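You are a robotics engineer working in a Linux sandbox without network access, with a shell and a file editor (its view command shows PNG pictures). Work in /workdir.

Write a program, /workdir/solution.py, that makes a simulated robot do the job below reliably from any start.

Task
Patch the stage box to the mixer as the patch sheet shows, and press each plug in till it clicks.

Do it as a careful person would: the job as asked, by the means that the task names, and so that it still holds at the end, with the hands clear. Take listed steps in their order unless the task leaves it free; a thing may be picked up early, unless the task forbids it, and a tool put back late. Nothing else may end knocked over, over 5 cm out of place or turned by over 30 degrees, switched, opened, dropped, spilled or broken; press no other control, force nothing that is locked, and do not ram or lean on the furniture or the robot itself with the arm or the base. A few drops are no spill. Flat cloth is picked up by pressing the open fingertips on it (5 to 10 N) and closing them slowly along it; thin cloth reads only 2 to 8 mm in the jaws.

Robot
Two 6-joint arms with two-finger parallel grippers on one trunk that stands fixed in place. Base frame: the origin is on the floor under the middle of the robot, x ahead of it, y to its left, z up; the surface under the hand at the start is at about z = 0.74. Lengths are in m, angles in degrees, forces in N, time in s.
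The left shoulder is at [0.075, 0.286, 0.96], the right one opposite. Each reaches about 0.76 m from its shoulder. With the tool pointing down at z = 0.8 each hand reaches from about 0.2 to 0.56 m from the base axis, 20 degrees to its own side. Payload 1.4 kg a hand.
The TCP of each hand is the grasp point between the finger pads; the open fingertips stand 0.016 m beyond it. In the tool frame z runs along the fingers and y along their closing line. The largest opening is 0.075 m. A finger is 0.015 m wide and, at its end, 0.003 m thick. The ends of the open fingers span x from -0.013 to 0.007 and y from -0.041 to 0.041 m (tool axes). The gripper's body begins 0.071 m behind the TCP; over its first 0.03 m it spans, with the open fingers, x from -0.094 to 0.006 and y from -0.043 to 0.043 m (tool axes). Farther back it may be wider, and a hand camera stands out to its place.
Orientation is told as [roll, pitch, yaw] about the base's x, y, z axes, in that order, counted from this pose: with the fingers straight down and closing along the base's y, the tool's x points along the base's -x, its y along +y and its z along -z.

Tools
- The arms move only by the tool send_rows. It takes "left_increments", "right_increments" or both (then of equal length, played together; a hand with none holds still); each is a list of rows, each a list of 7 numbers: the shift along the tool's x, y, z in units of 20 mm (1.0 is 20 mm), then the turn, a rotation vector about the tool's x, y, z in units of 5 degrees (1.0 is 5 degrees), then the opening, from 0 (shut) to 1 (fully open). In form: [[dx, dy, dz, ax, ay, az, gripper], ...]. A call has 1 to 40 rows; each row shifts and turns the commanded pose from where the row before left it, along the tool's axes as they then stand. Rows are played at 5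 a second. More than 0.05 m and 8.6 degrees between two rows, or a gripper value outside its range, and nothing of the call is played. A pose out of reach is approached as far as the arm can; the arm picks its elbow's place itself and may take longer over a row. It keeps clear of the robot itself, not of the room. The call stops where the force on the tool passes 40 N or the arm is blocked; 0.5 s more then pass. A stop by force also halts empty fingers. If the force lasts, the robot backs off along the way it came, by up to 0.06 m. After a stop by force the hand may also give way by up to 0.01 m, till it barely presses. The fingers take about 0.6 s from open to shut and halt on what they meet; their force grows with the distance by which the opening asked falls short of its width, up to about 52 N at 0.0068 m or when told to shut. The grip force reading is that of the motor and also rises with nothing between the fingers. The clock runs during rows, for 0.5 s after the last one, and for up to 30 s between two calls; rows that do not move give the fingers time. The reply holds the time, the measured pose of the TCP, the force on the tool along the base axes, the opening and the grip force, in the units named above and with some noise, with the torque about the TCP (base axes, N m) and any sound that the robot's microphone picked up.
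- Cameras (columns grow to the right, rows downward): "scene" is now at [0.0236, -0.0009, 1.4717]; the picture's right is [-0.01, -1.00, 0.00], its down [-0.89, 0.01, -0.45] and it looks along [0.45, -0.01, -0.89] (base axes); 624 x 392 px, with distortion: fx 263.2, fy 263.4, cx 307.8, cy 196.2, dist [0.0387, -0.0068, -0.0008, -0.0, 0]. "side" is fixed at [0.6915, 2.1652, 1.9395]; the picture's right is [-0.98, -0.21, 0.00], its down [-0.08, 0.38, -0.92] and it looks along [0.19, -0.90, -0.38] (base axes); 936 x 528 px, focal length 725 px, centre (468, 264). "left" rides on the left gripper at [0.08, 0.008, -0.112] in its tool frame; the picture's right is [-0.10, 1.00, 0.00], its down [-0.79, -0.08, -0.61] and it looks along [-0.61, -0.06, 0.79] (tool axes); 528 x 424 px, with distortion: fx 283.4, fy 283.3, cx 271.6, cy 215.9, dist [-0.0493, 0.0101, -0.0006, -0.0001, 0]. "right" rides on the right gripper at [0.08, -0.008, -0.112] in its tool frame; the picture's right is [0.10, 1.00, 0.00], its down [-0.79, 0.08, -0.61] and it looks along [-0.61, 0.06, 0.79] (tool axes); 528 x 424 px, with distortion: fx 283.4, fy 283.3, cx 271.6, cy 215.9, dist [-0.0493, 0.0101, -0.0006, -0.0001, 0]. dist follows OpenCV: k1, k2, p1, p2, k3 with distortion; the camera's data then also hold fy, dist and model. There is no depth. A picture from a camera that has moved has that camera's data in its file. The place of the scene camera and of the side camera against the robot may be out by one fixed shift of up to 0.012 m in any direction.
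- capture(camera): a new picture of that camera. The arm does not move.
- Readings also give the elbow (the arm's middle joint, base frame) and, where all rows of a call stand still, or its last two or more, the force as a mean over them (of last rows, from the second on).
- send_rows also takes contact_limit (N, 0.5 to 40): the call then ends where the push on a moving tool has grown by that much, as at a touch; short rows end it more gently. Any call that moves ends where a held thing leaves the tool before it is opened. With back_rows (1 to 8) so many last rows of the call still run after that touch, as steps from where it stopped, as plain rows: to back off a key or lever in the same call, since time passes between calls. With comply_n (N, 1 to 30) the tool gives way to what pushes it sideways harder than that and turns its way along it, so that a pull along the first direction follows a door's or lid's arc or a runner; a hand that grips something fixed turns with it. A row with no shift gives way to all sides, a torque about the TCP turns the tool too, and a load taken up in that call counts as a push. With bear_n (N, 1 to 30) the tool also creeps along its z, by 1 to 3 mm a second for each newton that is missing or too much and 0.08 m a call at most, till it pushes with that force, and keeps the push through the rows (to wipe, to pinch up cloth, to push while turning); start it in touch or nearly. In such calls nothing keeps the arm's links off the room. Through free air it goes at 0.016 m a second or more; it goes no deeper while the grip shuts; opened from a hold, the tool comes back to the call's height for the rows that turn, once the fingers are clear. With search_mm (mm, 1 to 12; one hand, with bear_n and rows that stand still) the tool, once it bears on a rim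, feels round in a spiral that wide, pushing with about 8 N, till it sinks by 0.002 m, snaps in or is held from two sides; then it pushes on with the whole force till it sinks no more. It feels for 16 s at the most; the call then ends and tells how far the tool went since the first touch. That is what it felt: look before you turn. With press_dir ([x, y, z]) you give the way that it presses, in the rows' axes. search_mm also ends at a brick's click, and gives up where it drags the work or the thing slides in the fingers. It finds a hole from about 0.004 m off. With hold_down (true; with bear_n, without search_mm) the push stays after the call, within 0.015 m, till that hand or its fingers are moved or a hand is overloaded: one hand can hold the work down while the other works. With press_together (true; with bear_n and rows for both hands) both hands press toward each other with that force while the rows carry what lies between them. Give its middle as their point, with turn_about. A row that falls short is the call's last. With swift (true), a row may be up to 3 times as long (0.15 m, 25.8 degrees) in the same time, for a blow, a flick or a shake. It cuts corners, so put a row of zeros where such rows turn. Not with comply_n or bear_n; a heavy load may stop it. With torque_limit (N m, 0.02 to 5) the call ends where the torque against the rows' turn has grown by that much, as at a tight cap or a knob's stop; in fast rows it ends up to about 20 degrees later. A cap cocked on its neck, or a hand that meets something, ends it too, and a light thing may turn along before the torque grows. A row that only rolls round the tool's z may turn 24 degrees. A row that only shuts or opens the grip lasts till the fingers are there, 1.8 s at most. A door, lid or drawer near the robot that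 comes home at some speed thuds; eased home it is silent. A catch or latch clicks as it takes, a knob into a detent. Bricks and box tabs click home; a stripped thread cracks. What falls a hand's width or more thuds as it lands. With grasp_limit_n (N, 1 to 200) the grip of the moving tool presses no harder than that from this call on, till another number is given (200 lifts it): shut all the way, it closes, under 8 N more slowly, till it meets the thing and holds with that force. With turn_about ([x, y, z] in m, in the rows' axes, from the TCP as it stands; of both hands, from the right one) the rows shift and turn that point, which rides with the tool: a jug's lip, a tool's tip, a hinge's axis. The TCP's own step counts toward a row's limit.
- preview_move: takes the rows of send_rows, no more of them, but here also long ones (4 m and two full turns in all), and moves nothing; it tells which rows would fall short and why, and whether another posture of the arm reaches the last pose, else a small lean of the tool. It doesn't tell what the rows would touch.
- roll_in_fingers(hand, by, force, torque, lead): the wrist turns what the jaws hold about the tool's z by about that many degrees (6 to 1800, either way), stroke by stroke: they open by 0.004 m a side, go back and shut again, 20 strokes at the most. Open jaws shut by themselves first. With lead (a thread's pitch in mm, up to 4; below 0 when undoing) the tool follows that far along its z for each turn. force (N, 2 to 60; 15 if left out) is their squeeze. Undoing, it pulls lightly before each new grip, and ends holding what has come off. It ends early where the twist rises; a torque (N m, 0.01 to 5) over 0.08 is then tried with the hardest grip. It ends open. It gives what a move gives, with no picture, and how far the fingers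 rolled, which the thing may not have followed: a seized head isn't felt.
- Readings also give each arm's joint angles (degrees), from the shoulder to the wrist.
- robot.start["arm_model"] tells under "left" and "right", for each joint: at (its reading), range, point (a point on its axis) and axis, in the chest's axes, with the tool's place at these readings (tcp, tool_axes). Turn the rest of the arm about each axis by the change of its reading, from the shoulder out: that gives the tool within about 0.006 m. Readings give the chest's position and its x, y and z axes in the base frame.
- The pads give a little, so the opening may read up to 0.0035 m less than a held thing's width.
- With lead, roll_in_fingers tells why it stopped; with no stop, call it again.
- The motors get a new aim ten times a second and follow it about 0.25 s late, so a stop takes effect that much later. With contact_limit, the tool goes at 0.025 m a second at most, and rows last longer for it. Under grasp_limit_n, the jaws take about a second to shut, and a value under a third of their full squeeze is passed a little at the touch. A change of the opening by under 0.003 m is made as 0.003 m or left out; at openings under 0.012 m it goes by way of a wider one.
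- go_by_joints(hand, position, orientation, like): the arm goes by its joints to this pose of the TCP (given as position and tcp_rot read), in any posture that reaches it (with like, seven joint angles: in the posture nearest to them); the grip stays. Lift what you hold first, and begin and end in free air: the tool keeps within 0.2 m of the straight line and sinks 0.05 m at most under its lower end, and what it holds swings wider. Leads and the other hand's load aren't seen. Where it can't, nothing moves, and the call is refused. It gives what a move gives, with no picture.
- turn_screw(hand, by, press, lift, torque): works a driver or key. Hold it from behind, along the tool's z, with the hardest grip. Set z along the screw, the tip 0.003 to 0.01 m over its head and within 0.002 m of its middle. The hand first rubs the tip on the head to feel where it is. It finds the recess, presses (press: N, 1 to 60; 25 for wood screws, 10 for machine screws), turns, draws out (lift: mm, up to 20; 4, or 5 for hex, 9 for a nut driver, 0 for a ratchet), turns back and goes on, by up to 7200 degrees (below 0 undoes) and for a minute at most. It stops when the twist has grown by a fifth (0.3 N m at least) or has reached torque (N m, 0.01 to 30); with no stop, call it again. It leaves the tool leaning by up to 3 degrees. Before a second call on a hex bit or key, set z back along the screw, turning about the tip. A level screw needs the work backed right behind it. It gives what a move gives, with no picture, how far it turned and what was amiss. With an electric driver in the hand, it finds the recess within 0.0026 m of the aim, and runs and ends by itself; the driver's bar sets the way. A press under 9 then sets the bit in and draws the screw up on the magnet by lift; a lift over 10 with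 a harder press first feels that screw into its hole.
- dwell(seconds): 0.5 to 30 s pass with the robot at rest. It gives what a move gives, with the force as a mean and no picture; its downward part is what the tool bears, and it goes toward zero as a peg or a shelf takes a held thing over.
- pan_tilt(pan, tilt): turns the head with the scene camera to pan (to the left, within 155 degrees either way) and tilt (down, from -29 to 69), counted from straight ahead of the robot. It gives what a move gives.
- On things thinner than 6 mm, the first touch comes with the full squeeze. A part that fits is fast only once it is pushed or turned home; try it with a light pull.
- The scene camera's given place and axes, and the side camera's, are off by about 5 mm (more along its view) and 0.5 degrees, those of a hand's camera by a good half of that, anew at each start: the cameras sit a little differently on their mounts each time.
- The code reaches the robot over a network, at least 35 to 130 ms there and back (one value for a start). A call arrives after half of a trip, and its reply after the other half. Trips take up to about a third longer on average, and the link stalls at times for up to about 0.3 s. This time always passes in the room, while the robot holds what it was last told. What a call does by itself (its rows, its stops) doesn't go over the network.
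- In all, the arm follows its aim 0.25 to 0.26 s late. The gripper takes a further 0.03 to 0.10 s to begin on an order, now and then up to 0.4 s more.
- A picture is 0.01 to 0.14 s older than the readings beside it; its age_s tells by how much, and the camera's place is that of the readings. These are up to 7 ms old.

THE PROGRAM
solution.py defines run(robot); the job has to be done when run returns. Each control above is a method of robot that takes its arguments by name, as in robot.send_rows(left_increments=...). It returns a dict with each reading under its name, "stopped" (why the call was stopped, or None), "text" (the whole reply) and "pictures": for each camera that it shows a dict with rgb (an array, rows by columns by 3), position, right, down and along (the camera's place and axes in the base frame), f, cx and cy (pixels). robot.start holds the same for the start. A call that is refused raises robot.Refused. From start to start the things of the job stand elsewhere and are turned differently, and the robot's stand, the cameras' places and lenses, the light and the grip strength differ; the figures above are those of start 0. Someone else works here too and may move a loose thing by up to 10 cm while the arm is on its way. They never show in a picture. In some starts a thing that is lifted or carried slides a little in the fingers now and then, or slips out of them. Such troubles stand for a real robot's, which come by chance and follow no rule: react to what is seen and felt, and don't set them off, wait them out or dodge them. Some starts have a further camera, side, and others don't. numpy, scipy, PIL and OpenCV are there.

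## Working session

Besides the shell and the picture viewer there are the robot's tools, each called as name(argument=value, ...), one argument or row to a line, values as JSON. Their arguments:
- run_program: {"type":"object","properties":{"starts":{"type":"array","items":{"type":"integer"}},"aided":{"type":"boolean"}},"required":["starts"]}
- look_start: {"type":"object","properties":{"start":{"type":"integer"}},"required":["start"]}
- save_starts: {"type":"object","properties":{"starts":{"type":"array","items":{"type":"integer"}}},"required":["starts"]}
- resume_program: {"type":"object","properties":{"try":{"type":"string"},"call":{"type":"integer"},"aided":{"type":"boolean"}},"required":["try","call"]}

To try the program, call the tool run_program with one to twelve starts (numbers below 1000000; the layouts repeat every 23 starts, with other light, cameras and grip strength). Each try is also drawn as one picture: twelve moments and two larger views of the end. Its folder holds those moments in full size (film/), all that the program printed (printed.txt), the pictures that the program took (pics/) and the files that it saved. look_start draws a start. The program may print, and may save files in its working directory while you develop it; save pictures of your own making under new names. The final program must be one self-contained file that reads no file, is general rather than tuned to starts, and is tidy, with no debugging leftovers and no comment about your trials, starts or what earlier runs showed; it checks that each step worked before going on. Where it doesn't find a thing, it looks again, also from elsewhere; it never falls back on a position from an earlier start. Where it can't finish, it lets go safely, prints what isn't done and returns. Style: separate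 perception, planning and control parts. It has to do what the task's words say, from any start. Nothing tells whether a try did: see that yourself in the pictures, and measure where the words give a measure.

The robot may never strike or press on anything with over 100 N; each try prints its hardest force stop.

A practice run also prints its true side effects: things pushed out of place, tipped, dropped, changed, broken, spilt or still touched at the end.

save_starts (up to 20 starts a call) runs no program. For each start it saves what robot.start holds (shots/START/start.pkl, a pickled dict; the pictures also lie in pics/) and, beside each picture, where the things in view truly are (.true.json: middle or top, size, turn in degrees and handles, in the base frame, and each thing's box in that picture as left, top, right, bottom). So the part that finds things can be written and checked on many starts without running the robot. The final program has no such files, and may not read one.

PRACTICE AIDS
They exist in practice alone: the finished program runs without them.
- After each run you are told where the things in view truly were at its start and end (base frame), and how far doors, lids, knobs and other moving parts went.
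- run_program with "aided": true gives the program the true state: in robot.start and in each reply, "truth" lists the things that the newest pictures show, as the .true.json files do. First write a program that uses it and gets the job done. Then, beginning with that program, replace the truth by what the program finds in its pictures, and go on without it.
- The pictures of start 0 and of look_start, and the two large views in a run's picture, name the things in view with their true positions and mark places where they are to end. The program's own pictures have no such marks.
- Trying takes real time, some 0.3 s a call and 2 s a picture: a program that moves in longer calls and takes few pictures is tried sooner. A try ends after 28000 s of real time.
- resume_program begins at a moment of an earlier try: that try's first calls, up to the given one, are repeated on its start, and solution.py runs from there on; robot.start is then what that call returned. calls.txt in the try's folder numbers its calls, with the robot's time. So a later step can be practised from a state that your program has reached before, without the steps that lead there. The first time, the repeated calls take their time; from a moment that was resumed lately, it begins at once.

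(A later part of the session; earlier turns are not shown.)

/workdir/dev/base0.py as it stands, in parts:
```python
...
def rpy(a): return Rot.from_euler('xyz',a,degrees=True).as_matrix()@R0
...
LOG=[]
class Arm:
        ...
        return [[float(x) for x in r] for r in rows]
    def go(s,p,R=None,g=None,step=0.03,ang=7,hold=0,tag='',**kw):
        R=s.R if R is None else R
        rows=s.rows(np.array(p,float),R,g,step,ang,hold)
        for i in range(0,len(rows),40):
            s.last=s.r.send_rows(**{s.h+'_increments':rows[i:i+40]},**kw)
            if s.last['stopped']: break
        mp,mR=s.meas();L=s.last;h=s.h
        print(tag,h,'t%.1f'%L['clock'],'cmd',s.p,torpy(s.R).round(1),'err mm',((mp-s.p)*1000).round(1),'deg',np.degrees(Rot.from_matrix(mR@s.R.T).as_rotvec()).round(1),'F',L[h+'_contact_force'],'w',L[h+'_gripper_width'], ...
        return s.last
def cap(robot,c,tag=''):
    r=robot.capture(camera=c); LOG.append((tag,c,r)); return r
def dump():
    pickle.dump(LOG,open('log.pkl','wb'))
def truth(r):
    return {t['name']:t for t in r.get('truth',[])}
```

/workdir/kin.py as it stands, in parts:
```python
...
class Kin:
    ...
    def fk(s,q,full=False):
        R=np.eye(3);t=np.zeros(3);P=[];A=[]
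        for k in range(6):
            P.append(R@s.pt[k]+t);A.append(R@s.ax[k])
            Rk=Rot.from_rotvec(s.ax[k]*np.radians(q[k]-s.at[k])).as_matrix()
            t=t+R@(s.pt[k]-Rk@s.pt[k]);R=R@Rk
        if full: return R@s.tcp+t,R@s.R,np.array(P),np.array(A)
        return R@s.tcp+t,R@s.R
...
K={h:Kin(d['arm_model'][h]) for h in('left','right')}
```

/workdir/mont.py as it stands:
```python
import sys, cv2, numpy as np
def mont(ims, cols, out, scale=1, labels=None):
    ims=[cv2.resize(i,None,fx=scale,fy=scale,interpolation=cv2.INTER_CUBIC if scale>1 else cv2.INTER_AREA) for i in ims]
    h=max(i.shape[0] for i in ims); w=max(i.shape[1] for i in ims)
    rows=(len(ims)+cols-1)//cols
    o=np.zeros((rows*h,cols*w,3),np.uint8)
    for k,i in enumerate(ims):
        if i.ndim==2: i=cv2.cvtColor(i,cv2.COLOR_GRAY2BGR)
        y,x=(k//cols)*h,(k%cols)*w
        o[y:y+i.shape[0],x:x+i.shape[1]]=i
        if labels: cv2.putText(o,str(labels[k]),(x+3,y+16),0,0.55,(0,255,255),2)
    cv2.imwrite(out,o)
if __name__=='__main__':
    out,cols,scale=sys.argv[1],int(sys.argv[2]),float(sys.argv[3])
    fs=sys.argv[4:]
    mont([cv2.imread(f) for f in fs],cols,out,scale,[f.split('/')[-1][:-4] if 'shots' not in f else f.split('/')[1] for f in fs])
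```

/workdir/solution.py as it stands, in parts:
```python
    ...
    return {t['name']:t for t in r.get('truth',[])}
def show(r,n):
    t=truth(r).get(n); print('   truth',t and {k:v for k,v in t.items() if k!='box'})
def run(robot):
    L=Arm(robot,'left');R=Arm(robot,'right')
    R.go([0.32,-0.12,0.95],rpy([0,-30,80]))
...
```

run_program(
  starts=[0],
  aided=true,
)

```text
start 0: the program ran to its end; ended at 22 s after 28 calls; force stops 0; side effects: none; picture: runs/004_start0/film.png
truly, at the start (base frame, m): red lead middle [0.552, -0.407, 0.744]; red female plug middle [0.408, -0.423, 0.75], turned 101.0 degrees; red male plug middle [0.421, -0.471, 0.75], turned -52.0 degrees; blue lead middle [0.509, 0.07, 0.744]; blue female plug middle [0.367, 0.098, 0.75], turned -86.0 degrees; blue male plug middle [0.365, 0.048, 0.75], turned 72.0 degrees; yellow lead middle [0.391, 0.282, 0.745]; yellow female plug middle [0.259, 0.342, 0.75], turned -106.0 degrees; yellow male plug middle [0.246, 0.293, 0.75], turned -107.0 degrees; green lead middle [0.391, -0.358, 0.744]; green female plug middle [0.254, -0.309, 0.75], turned -94.0 degrees; green male plug middle [0.244, -0.358, 0.75], turned -83.0 degrees; orange lead middle [0.431, 0.263, 0.748]; orange female plug middle [0.288, 0.232, 0.75], turned 8.0 degrees; orange male plug middle [0.311, 0.185, 0.75], turned -71.0 degrees; six channel mixer middle [0.329, -0.131, 0.77], turned -87.0 degrees
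truly, at the end (base frame, m): red lead middle [0.552, -0.407, 0.744]; red female plug middle [0.408, -0.423, 0.75], turned 101.0 degrees; red male plug middle [0.421, -0.471, 0.75], turned -52.0 degrees; blue lead middle [0.507, 0.072, 0.744]; blue female plug middle [0.364, 0.102, 0.75], turned 117.0 degrees; blue male plug middle [0.365, 0.048, 0.75], turned 42.0 degrees; yellow lead middle [0.391, 0.282, 0.745]; yellow female plug middle [0.259, 0.342, 0.75], turned -106.0 degrees; yellow male plug middle [0.246, 0.293, 0.75], turned -107.0 degrees; green lead middle [0.391, -0.358, 0.744]; green female plug middle [0.254, -0.309, 0.75], turned -94.0 degrees; green male plug middle [0.244, -0.358, 0.75], turned -83.0 degrees; orange lead middle [0.431, 0.263, 0.748]; orange female plug middle [0.288, 0.232, 0.75], turned 8.0 degrees; orange male plug middle [0.311, 0.185, 0.75], turned -71.0 degrees; six channel mixer middle [0.329, -0.131, 0.77], turned -87.0 degrees
  0.95] [  0. -30.  80.] err mm [0.  0.  0.9] deg [ 0.   0.3 -0.1] F [-0.6, -0.2, -0.8] w 0.075 0.1 stop None [] {}
 left t5.4 cmd [0.4088 0.0992 0.8265] [ 0. 25.  2.] err mm [-9.9 -5.7 12.3] deg [-1.  -5.6 -0.4] F [-13.2, 5.6, -0.5] w 0.041 0.0 stop None [] {}
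 left t6.4 cmd [0.3877 0.0984 0.7812] [ 0. 25.  2.] err mm [-17.    0.6  11. ] deg [ 0.5 -2.5 -0.3] F [7.2, -2.9, -0.8] w 0.041 0.0 stop None [] {}
 left t8.2 cmd [0.375 0.098 0.754] [ 0. 25.  2.] err mm [-13.9  -0.2  14. ] deg [ 0.5 -3.  -0.4] F [0.5, 1.0, -0.6] w 0.041 0.1 stop None [] {}
 left t10.0 cmd [0.375 0.098 0.754] [ 0. 25.  2.] err mm [-16.3  -2.2  18.9] deg [-0.1 -1.9 -0. ] F [1.3, -0.5, 0.3] w 0.0 29.8 stop None [] {}
   truth {'name': 'blue female plug', 'centre': [0.364, 0.102, 0.75], 'size': [0.019, 0.019, 0.068], 'yaw': 91.0, 'tilt': 90, 'foot_top_z': [0.74, 0.759]}
 left t11.4 cmd [0.375 0.098 0.874] [ 0. 25.  2.] err mm [-20.2  -3.6  10. ] deg [-0.5 -3.1 -0.2] F [-1.6, 0.8, -2.5] w 0.0 30.0 stop None [] {}
   truth {'name': 'blue female plug', 'centre': [0.364, 0.102, 0.75], 'size': [0.019, 0.019, 0.068], 'yaw': 117.0, 'tilt': 90, 'foot_top_z': [0.74, 0.759]}
 left t13.7 cmd [0.4  0.08 0.92] [  0. -25.   0.] err mm [-23.   -2.7  14.7] deg [-0.  -2.6 -0.2] F [6.7, -4.4, 1.7] w 0.0 30.2 stop None [] {}
   truth {'name': 'blue female plug', 'centre': [0.364, 0.102, 0.75], 'size': [0.019, 0.019, 0.068], 'yaw': 117.0, 'tilt': 90, 'foot_top_z': [0.74, 0.759]}
 left t15.6 cmd [0.42 0.08 0.92] [  0. -65.   0.] err mm [-23.4  -3.3  19.9] deg [-0.4 -3.3 -0.2] F [0.2, 0.4, 3.1] w 0.0 30.0 stop None [] {}
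   truth {'name': 'blue female plug', 'centre': [0.364, 0.102, 0.75], 'size': [0.019, 0.019, 0.068], 'yaw': 117.0, 'tilt': 90, 'foot_top_z': [0.74, 0.759]}
 left t17.8 cmd [0.42 0.08 0.92] [  0. -25.   0.] err mm [-24.4  -3.   16.8] deg [-0.2 -3.3 -0.2] F [-5.9, 4.0, -3.2] w 0.0 29.8 stop None [] {}
 left t19.7 cmd [0.42 0.08 0.92] [  0. -25.   0.] err mm [-24.4  -3.   17. ] deg [-0.1 -3.4 -0.2] F [-0.9, 0.8, -0.5] w 0.0 30.3 stop None [] {}
   truth {'name': 'blue female plug', 'centre': [0.364, 0.102, 0.75], 'size': [0.019, 0.019, 0.068], 'yaw': 117.0, 'tilt': 90, 'foot_top_z': [0.74, 0.759]}
 left t21.8 cmd [0.42 0.08 0.92] [  0. -25.   0.] err mm [-24.4  -3.   17. ] deg [-0.1 -3.4 -0.2] F [-1.1, 1.4, -0.5] w 0.0 30.6 stop None [] {}
   truth {'name': 'blue female plug', 'centre': [0.364, 0.102, 0.75], 'size': [0.019, 0.019, 0.068], 'yaw': 117.0, 'tilt': 90, 'foot_top_z': [0.74, 0.759]}
```

```bash
cd /workdir; python3 - <<'E'
s=open('dev/base0.py').read()
s=s.replace("        return s.last\ndef cap","""        extra=[l for l in L['text'].split('\\n') if not l.startswith(('left','right','chest','head','clock'))]
        if extra: print('     TEXT',extra)
        if sync and (np.linalg.norm(mp-s.p)>0.007 or L['stopped']): s.p,s.R=mp,mR; print('     resync')
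        return s.last
def cap""").replace("tag='',**kw):","tag='',sync=True,**kw):")
s+='''
def show(r,n):
    t=truth(r).get(n); print('   truth',t and {k:v for k,v in t.items() if k not in('box','size')})
'''
open('dev/base0.py','w').write(s)
E
cat dev/base0.py > solution.py; cat >> solution.py <<'E'
def run(robot):
    L=Arm(robot,'left');R=Arm(robot,'right')
    R.go([0.32,-0.12,0.95],rpy([0,-30,80]))
    P=np.array([0.367,0.098,0.75]); a=20
    G=rpy([0,a,2])
    p=P+[0.008,0,0.004]
    L.go(p+[0,0,0.08],rpy([0,10,0]),g=0.55);cap(robot,'left')
    L.go(p-G[:,2]*0.03,G,g=0.55);cap(robot,'left')
    L.go(p,G,g=0.55,step=0.005,contact_limit=10);cap(robot,'left')
    L.go(L.p,g=0.0,hold=4);r=cap(robot,'left');show(r,'blue female plug');cap(robot,'right')
    L.go(L.p+[0,0,0.12],rpy([0,10,0]));r=cap(robot,'left');show(r,'blue female plug');cap(robot,'right')
    L.go([0.40,0.08,0.92],rpy([0,-25,0]));r=cap(robot,'left');show(r,'blue female plug');cap(robot,'right')
    L.go([0.42,0.08,0.92],rpy([0,-65,0]));r=cap(robot,'left');show(r,'blue female plug');cap(robot,'right');cap(robot,'scene');cap(robot,'side')
    L.go([0.42,0.08,0.92],rpy([0,-25,0]))
    L.go(L.p,g=0,hold=6,grasp_limit_n=3);r=cap(robot,'left');show(r,'blue female plug');cap(robot,'right')
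    L.go(L.p,g=0,hold=6,grasp_limit_n=1);r=cap(robot,'left');show(r,'blue female plug');cap(robot,'right')
    dump()
E
```

```text
(no output)
```

run_program(
  starts=[0],
  aided=true,
)

```text
start 0: the program ran to its end; ended at 22 s after 28 calls; force stops 0; side effects: patch blue lead female is still touched; picture: runs/005_start0/film.png
truly, at the start (base frame, m): red lead middle [0.552, -0.407, 0.744]; red female plug middle [0.408, -0.423, 0.75], turned 101.0 degrees; red male plug middle [0.421, -0.471, 0.75], turned -52.0 degrees; blue lead middle [0.509, 0.07, 0.744]; blue female plug middle [0.367, 0.098, 0.75], turned -86.0 degrees; blue male plug middle [0.365, 0.048, 0.75], turned 72.0 degrees; yellow lead middle [0.391, 0.282, 0.745]; yellow female plug middle [0.259, 0.342, 0.75], turned -106.0 degrees; yellow male plug middle [0.246, 0.293, 0.75], turned -107.0 degrees; green lead middle [0.391, -0.358, 0.744]; green female plug middle [0.254, -0.309, 0.75], turned -94.0 degrees; green male plug middle [0.244, -0.358, 0.75], turned -83.0 degrees; orange lead middle [0.431, 0.263, 0.748]; orange female plug middle [0.288, 0.232, 0.75], turned 8.0 degrees; orange male plug middle [0.311, 0.185, 0.75], turned -71.0 degrees; six channel mixer middle [0.329, -0.131, 0.77], turned -87.0 degrees
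truly, at the end (base frame, m): red lead middle [0.552, -0.407, 0.744]; red female plug middle [0.408, -0.423, 0.75], turned 101.0 degrees; red male plug middle [0.421, -0.471, 0.75], turned -52.0 degrees; blue lead middle [0.516, 0.074, 0.819]; blue female plug middle [0.413, 0.088, 0.891], turned -4.0 degrees; blue male plug middle [0.364, 0.036, 0.75], turned 91.0 degrees; yellow lead middle [0.391, 0.282, 0.745]; yellow female plug middle [0.259, 0.342, 0.75], turned -106.0 degrees; yellow male plug middle [0.246, 0.293, 0.75], turned -107.0 degrees; green lead middle [0.391, -0.358, 0.744]; green female plug middle [0.254, -0.309, 0.75], turned -94.0 degrees; green male plug middle [0.244, -0.358, 0.75], turned -83.0 degrees; orange lead middle [0.431, 0.263, 0.748]; orange female plug middle [0.288, 0.232, 0.75], turned 8.0 degrees; orange male plug middle [0.311, 0.185, 0.75], turned -71.0 degrees; six channel mixer middle [0.329, -0.131, 0.77], turned -87.0 degrees
 right t3.2 cmd [ 0.32 -0.12  0.95] [  0. -30.  80.] err mm [ 0.2 -0.3  0.5] deg [-0.2  0.3 -0.2] F [2.2, 1.1, 1.2] w 0.075 0.1 stop None [] {}
 left t5.2 cmd [0.375 0.098 0.834] [ 0. 10.  0.] err mm [-2.3  2.6 -0.3] deg [ 0.3 -0.2 -0.2] F [-9.1, 3.8, 0.6] w 0.041 0.0 stop None [] {}
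 left t6.2 cmd [0.3853 0.0984 0.7822] [ 0. 20.  2.] err mm [ 0.2  0.4 -0.8] deg [ 0.  -0.4 -0.2] F [-5.3, 2.0, 1.9] w 0.041 0.0 stop None [] {}
 left t8.0 cmd [0.375 0.098 0.754] [ 0. 20.  2.] err mm [2.8 1.9 3.3] deg [ 0.1 -0.3 -0.1] F [-5.0, 1.9, 1.6] w 0.041 0.1 stop None [] {}
 left t9.8 cmd [0.375 0.098 0.754] [ 0. 20.  2.] err mm [2.2 1.8 3.4] deg [ 0.1 -0.2 -0.2] F [-2.8, 1.3, 1.4] w 0.0181 52.1 stop None [] {}
   truth {'name': 'blue female plug', 'centre': [0.365, 0.104, 0.75], 'yaw': -77.0, 'tilt': 90, 'foot_top_z': [0.74, 0.76]}
 left t11.3 cmd [0.375 0.098 0.874] [ 0. 10.  0.] err mm [-0.6  0.6 -3.3] deg [-0.   0.5  0.1] F [9.1, -4.5, -2.0] w 0.0181 51.8 stop None [] {}
   truth {'name': 'blue female plug', 'centre': [0.362, 0.103, 0.858], 'yaw': -19.0, 'tilt': 81, 'foot_top_z': [0.843, 0.874]}
 left t13.0 cmd [0.4  0.08 0.92] [  0. -25.   0.] err mm [-1.6  1.1 -2.9] deg [ 0.2  1.  -0. ] F [4.5, -3.0, 0.0] w 0.0181 51.9 stop None [] {}
   truth {'name': 'blue female plug', 'centre': [0.393, 0.089, 0.891], 'yaw': -4.0, 'tilt': 47, 'foot_top_z': [0.86, 0.922]}
 left t14.9 cmd [0.42 0.08 0.92] [  0. -65.   0.] err mm [-1.1  1.2 -1.6] deg [ 0.1  0.5 -0. ] F [4.9, -3.0, -0.1] w 0.0181 52.1 stop None [] {}
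   truth {'name': 'blue female plug', 'centre': [0.434, 0.087, 0.886], 'yaw': -4.0, 'tilt': 6, 'foot_top_z': [0.851, 0.921]}
 left t16.8 cmd [0.42 0.08 0.92] [  0. -25.   0.] err mm [-2.4  0.2 -1.5] deg [ 0.3  0.2 -0.2] F [-3.9, 2.0, -3.2] w 0.0181 51.7 stop None [] {}
 left t18.8 cmd [0.42 0.08 0.92] [  0. -25.   0.] err mm [-1.8  0.2 -1.9] deg [0.2 0.4 0.1] F [-1.9, 0.2, -1.0] w 0.0188 6.3 stop None [] {}
   truth {'name': 'blue female plug', 'centre': [0.412, 0.087, 0.892], 'yaw': -4.0, 'tilt': 46, 'foot_top_z': [0.861, 0.923]}
 left t21.5 cmd [0.42 0.08 0.92] [  0. -25.   0.] err mm [-1.9  0.1 -3.4] deg [ 0.3  0.4 -0.1] F [-5.4, 5.2, -2.1] w 0.019 5.6 stop None [] {}
   truth {'name': 'blue female plug', 'centre': [0.413, 0.088, 0.891], 'yaw': -4.0, 'tilt': 47, 'foot_top_z': [0.86, 0.922]}
```

```bash
cd /workdir; ls runs/005_start0/pics/*.png | tr '\n' ' '; python3 - <<'E'
import cv2
from mont import mont
P='runs/005_start0/pics/'
import glob
fs=[f for f in sorted(glob.glob(P+'*.png')) if '000_' not in f]
mont([cv2.imread(f)[:424,:624] if 'side' not in f else cv2.imread(f)[104:,400:] for f in fs[:16]],4,'v/a.png',0.9,[f[-13:-4] for f in fs])
E
```

```text
runs/005_start0/pics/000_left.png runs/005_start0/pics/000_right.png runs/005_start0/pics/000_scene.png runs/005_start0/pics/000_side.png runs/005_start0/pics/004_left.png runs/005_start0/pics/006_left.png runs/005_start0/pics/008_left.png runs/005_start0/pics/010_left.png runs/005_start0/pics/011_right.png runs/005_start0/pics/014_left.png runs/005_start0/pics/015_right.png runs/005_start0/pics/017_left.png runs/005_start0/pics/018_right.png runs/005_start0/pics/020_left.png runs/005_start0/pics/021_right.png runs/005_start0/pics/022_scene.png runs/005_start0/pics/023_side.png runs/005_start0/pics/026_left.png runs/005_start0/pics/027_right.png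 runs/005_start0/pics/030_left.png runs/005_start0/pics/031_right.png 
```

View /workdir/v/a.png

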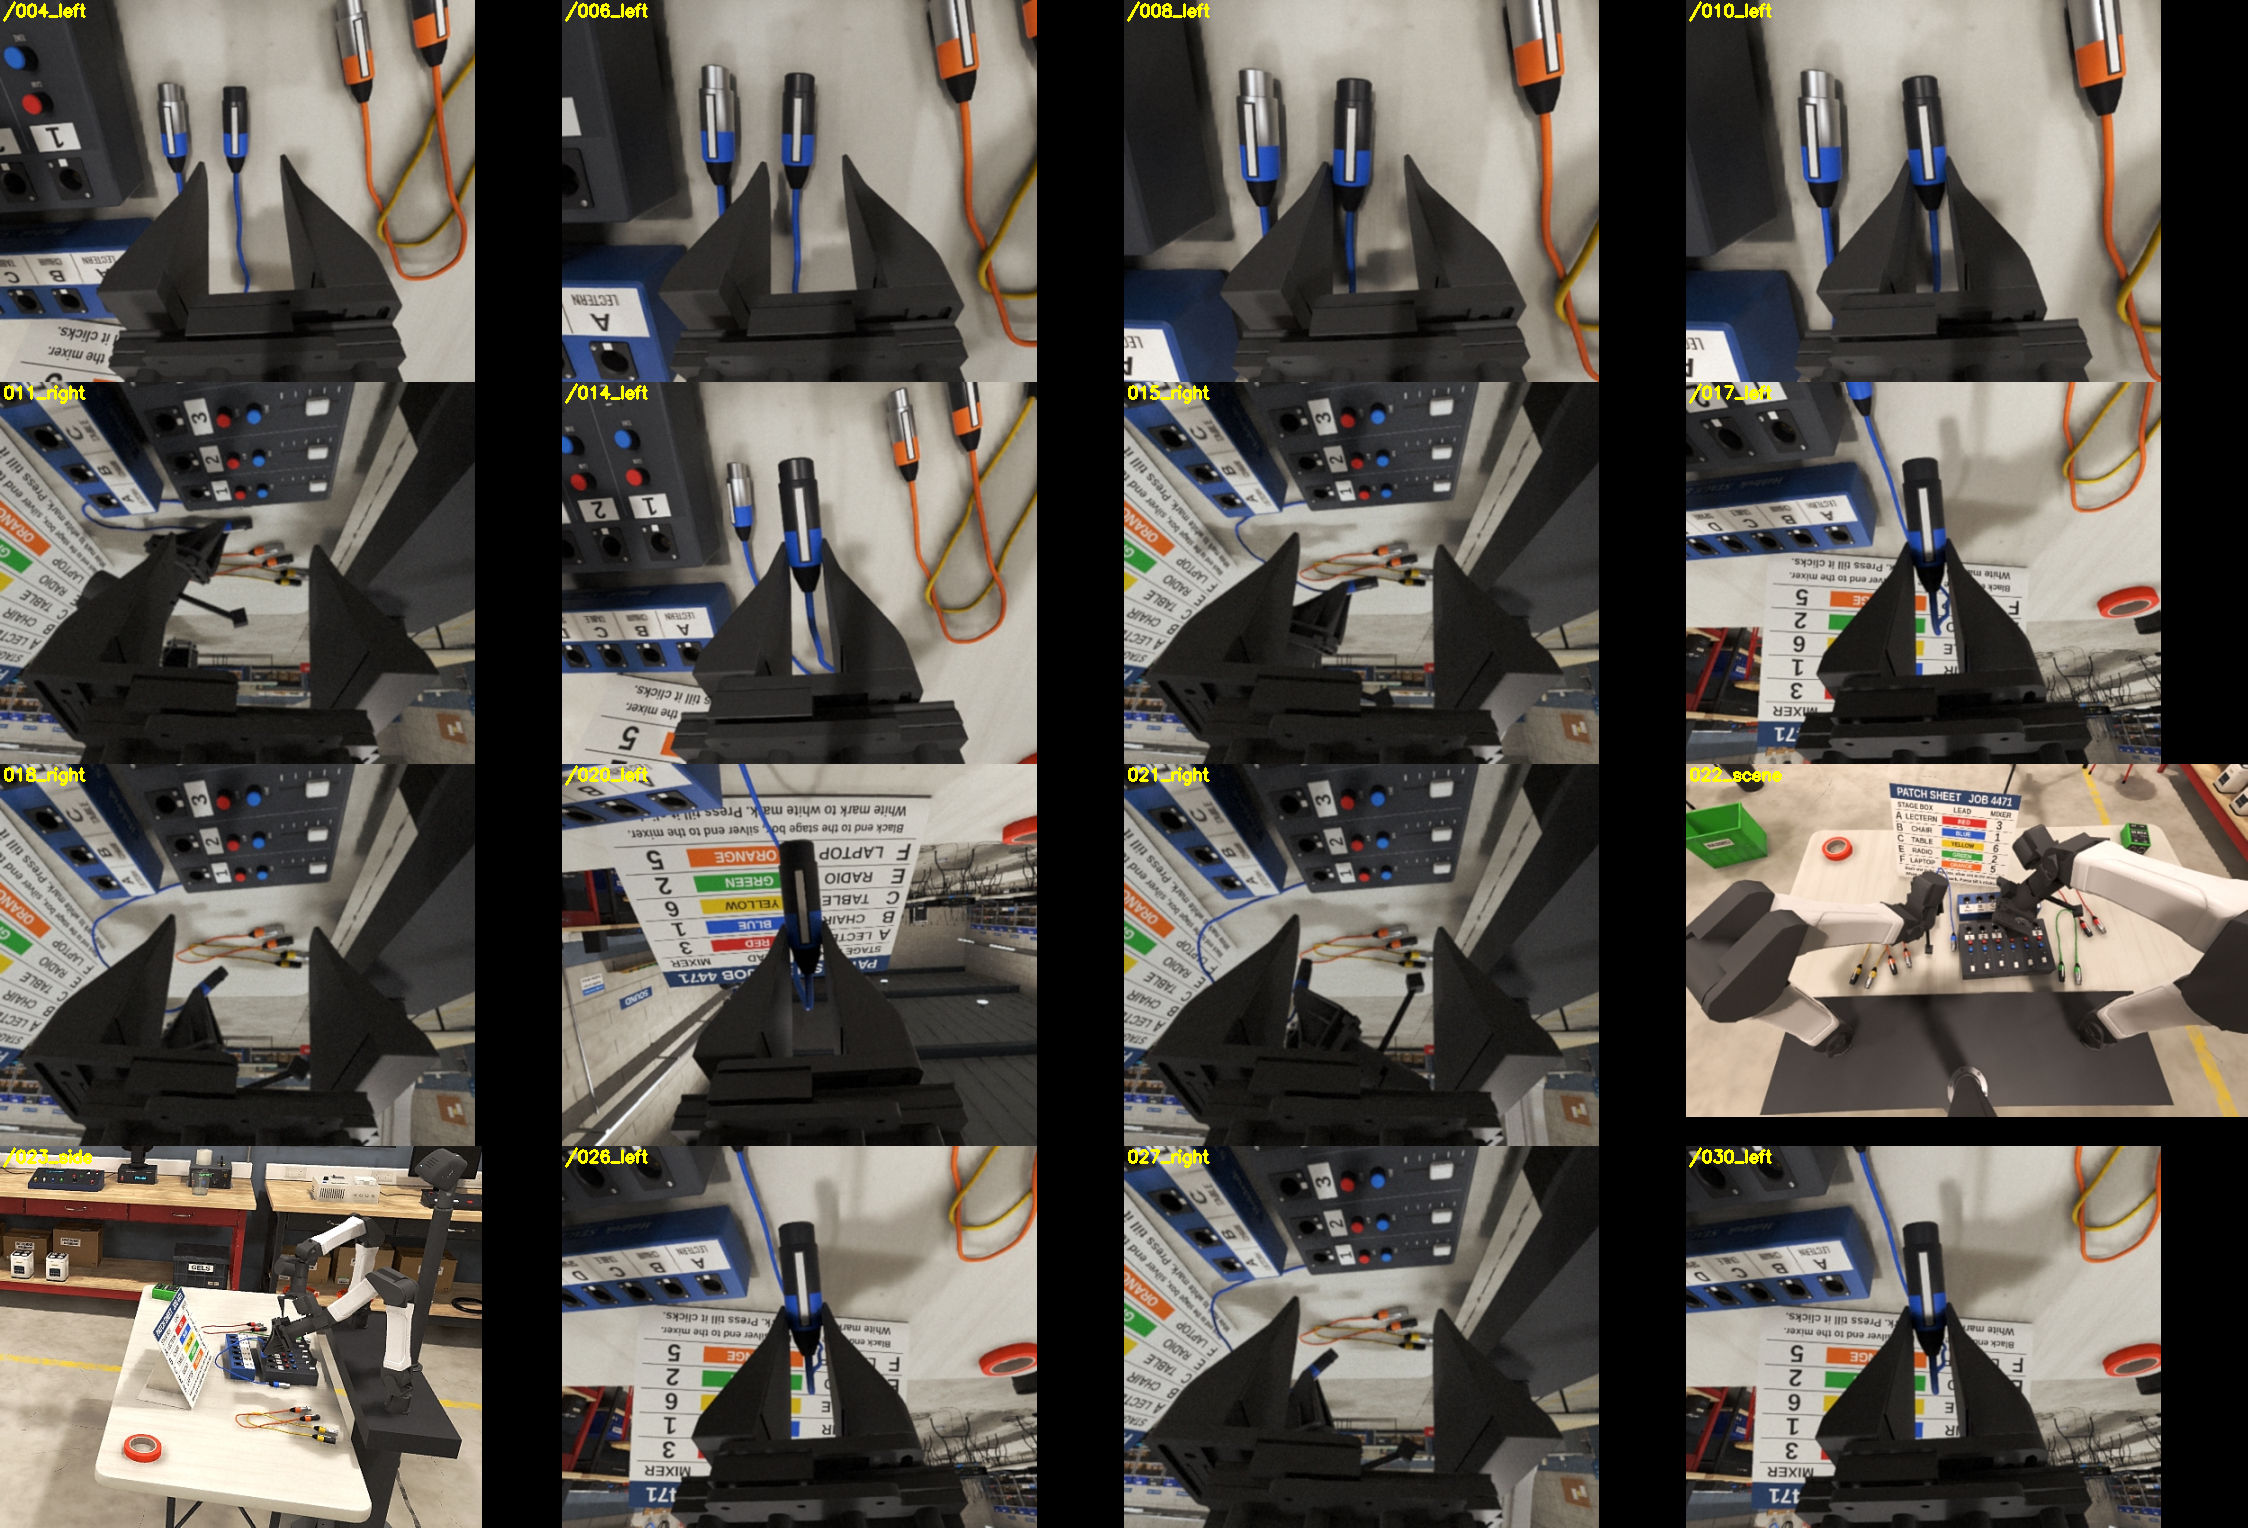

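```bash
cd /workdir; python3 - <<'E'
import cv2
from mont import mont
P='runs/005_start0/pics/'
def c(f,x,y,w,h,s): return cv2.resize(cv2.imread(P+f)[y:y+h,x:x+w],None,fx=s,fy=s,interpolation=cv2.INTER_CUBIC)
mont([c('008_left.png',110,55,200,190,4),c('011_right.png',130,120,200,190,4)[::-1,::-1],c('021_right.png',160,180,200,190,4)[::-1,::-1],c('023_side.png',600,200,200,190,4)],2,'v/a.png',1)
E
```

```text
(no output)
```

View /workdir/v/a.png

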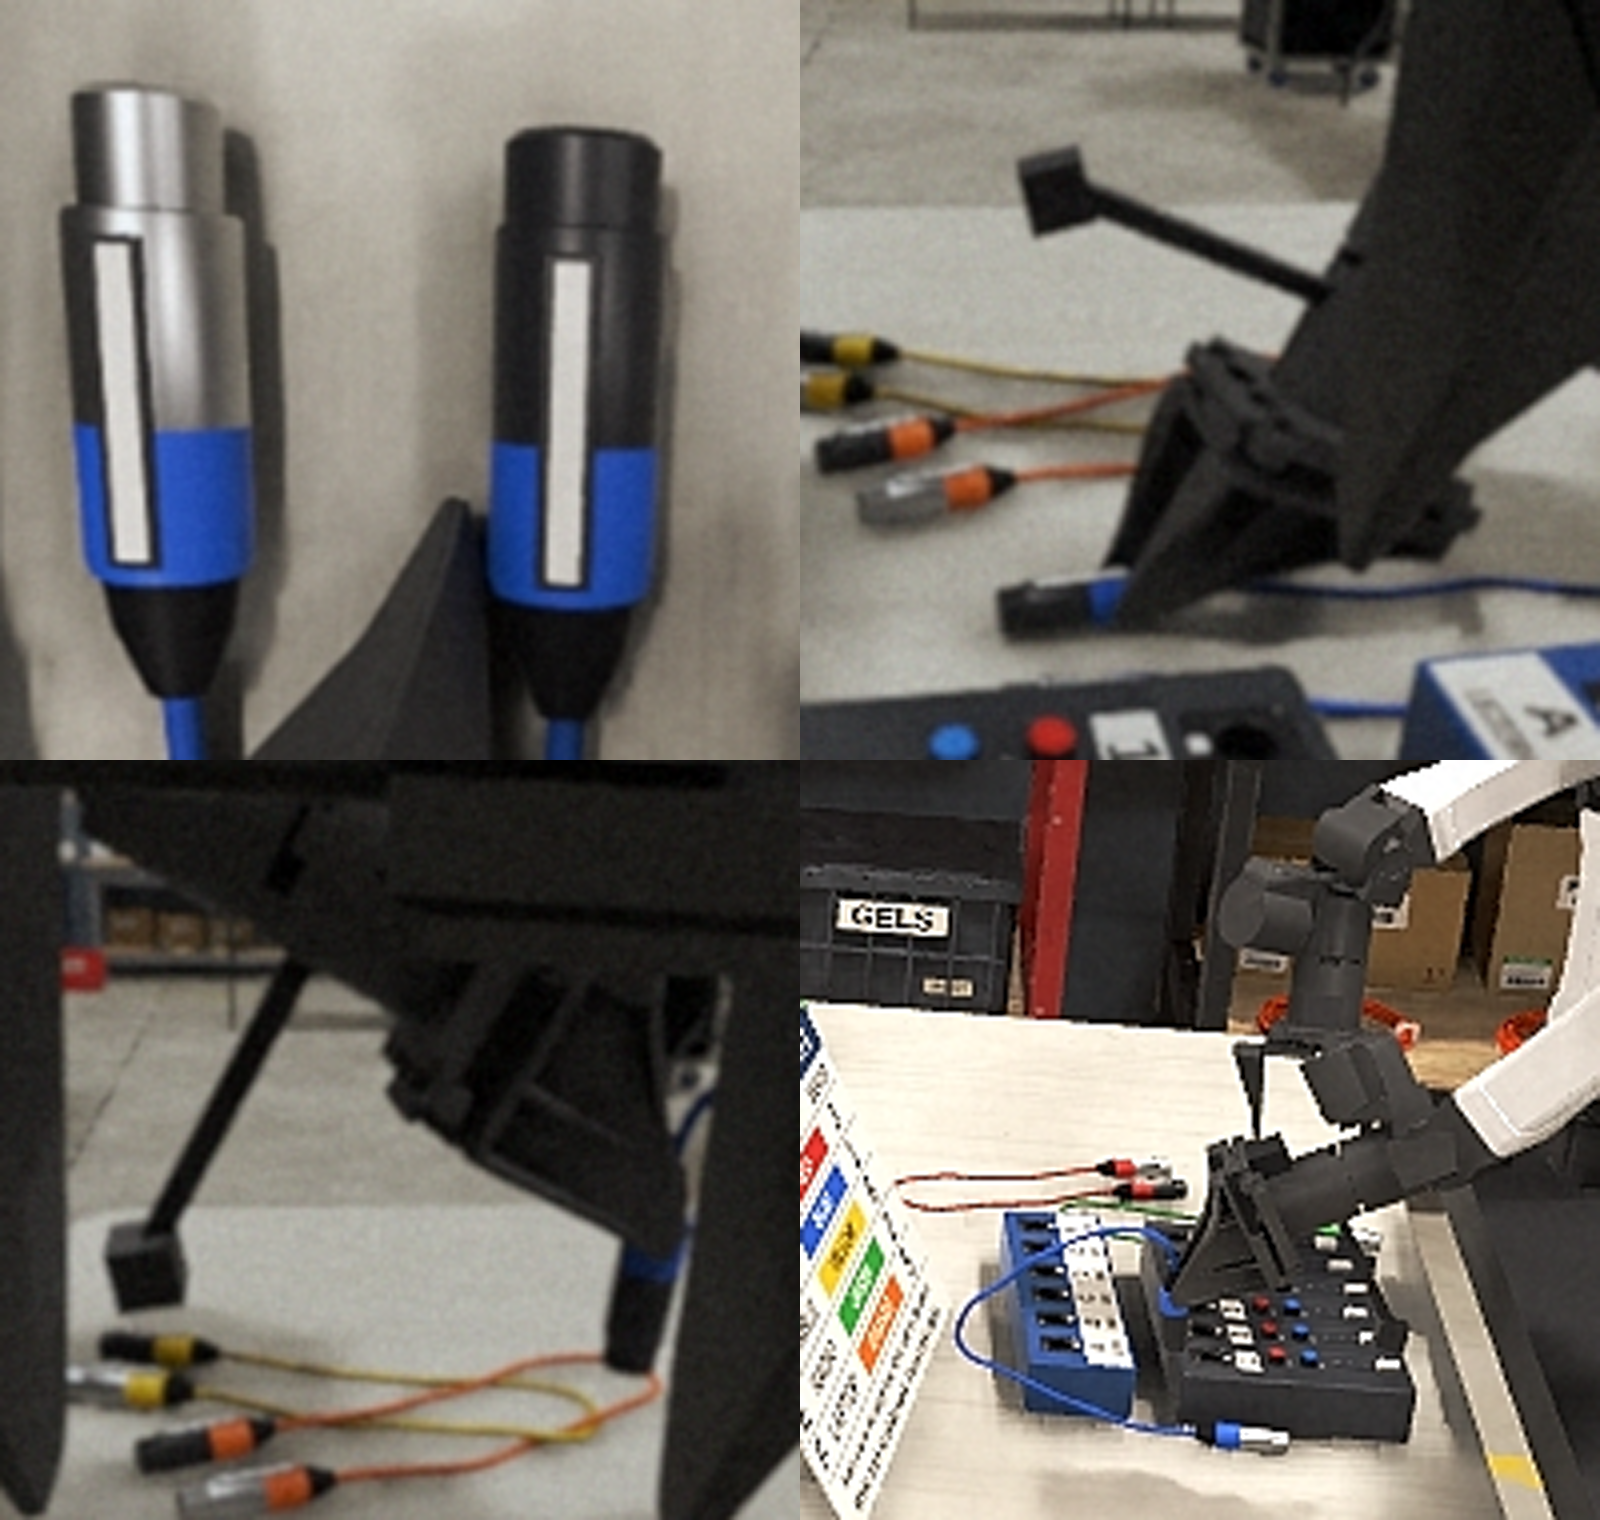

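```bash
cd /workdir; cat > dev/ik.py <<'E'
import numpy as np
R0=np.diag([-1.,1,-1])
LO=np.radians([-148,-88,2,-88,2,-118.]);HI=np.radians([173,118,175,88,178,118.])
def ik(hand,p,R):
    """closed form; p (...,3), R (...,3,3). returns q deg(…,6), margin deg"""
    s=1 if hand=='left' else -1
    W=p-0.044*R[...,:,0]-0.166*R[...,:,2]
    b=np.array([0.06,0.3*s,0.96])
    d=W-b; az=np.arctan2(d[...,1],d[...,0]); r=np.hypot(d[...,0],d[...,1])
    c,sn=np.cos(az),np.sin(az)
    def loc(v): return np.stack([c*v[...,0]+sn*v[...,1],-sn*v[...,0]+c*v[...,1],v[...,2]],-1)
    z=loc(R[...,:,2]);x=loc(R[...,:,0]);y=loc(R[...,:,1])
    th=np.arctan2(-z[...,2],z[...,0]); th=np.where(th<-2,th+2*np.pi,th)
    w=np.arcsin(np.clip(z[...,1],-1,1))
    up=np.stack([np.sin(th),0*th,np.cos(th)],-1)
    roll=np.arctan2((up*y).sum(-1),-(up*x).sum(-1))
    a=r-0.074*np.cos(th)-0.02; h=d[...,2]+0.074*np.sin(th)
    l1,l2=0.264,np.hypot(0.245,0.06); off=np.arctan2(0.06,0.245)
    D=np.hypot(a,h); ce=(l1**2+l2**2-D**2)/(2*l1*l2)
    e=np.arccos(np.clip(ce,-1,1)); cs=np.clip((l1**2+D**2-l2**2)/(2*l1*D),-1,1)
    q2=np.pi/2-np.arctan2(h,a)-np.arccos(cs)
    q3=np.pi-e+off
    q4=th-q2-(q3-np.pi/2)
    q=np.stack([-s*az,q2,q3,q4,np.pi/2+s*w,s*roll],-1)
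    m=np.degrees(np.minimum(q-LO,HI-q).min(-1))
    m=np.minimum(m,(l1+l2-D)*1000)
    return np.degrees(q),m
E
cat > t1.py <<'E'
from kin import *
from dev.ik import ik
np.set_printoptions(precision=2,suppress=True)
rng=np.random.default_rng(0)
for h in K:
  for i in range(4):
    q=np.array([20,20,90,30,90,0])+rng.uniform(-1,1,6)*[30,30,30,40,60,100]
    p,R=K[h].fk(q); print(q,ik(h,p,R)[0]-q)
E
python3 t1.py
```

```text
[ 28.22   6.19  62.46  -8.68 127.59  82.55] [  -0.02    0.11   -0.2     0.09   -0.02 -165.12]
[ 26.4   33.77  92.62  64.81 127.9  -99.45] [ -0.04   0.02   0.03  -0.08   0.   198.95]
[ 41.44  -7.98 103.78   4.05 133.58   8.29] [ -0.04   0.06  -0.04  -0.04  -0.04 -16.58]
[  7.98  15.36  61.7   -0.06 110.47  29.44] [ -0.01   0.1   -0.16   0.05  -0.01 -58.88]
[ 26.92  13.02 119.83  68.47 112.27  30.09] [ -0.03   0.     0.05  -0.07   0.02 -60.15]
[ 31.31  13.34  68.11  47.72  93.04 -37.95] [-0.01  0.06 -0.05 -0.   -0.   75.91]
[ 19.15  43.37 116.04  18.62  98.58 -35.63] [-0.01  0.05 -0.04 -0.02  0.   71.26]
[25.66 10.27 83.5  61.22 57.26 24.64] [  0.02   0.02   0.03  -0.06   0.01 -49.3 ]
```

```bash
cd /workdir; sed -i 's/np.pi\/2+s\*w,s\*roll/np.pi\/2+s*w,-s*roll/' dev/ik.py; python3 t1.py | cut -c45- | head -3; cat dev/base0.py dev/ik.py > solution.py; cat >> solution.py <<'E'
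def run(robot):
    A={'left':Arm(robot,'left'),'right':Arm(robot,'right')}
    T=truth(robot.start)['six channel mixer']; c=np.array(T['centre'])
    rng=np.random.default_rng(1)
    for h,s in (('right',-1),('left',1)):
        a=A[h]; o=A['left' if h=='right' else 'right']
        o.go([0.25,-0.42*s,1.0],rpy([0,-10,0]))
        n=0
        while n<14:
            tgt=c+[rng.uniform(0.02,0.14),rng.uniform(-0.06,0.06),0.02]
            R=rpy([rng.uniform(-15,15),rng.uniform(-35,25),-s*rng.uniform(-10,60)])
            d=R@np.array([-0.35,0,0.94])
            cam=tgt-d*rng.uniform(0.16,0.3)
            p=cam-R@np.array([0.08,0.008*s,-0.112])
            if p[2]<0.85 or cam[2]<0.87 or p[0]>c[0]+0.17 or ik(h,p,R)[1]<8: continue
            a.go(p,R,g=0.0);cap(robot,h);LOG[-1][2]['reading']={k:v for k,v in a.last.items() if k!='pictures'}
            n+=1
        a.go(a.p+[0,0,0.04])
    a=A['left']
    a.go([0.40,0.40,0.95],rpy([0,-20,0]))
    a.go([0.50,0.45,0.90],rpy([0,-85,10]));cap(robot,'side')
    print(ik('left',np.array([0.5,0.45,0.79]),a.R))
    a.go([0.50,0.45,0.79],step=0.005,contact_limit=8);cap(robot,'side');cap(robot,'left')
    dump()
E
```

```text
[-0.02  0.11 -0.2   0.09 -0.02  0.01]
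[-0.04  0.02  0.03 -0.08  0.   -0.04]
[-0.04  0.06 -0.04 -0.04 -0.04 -0.01]
```

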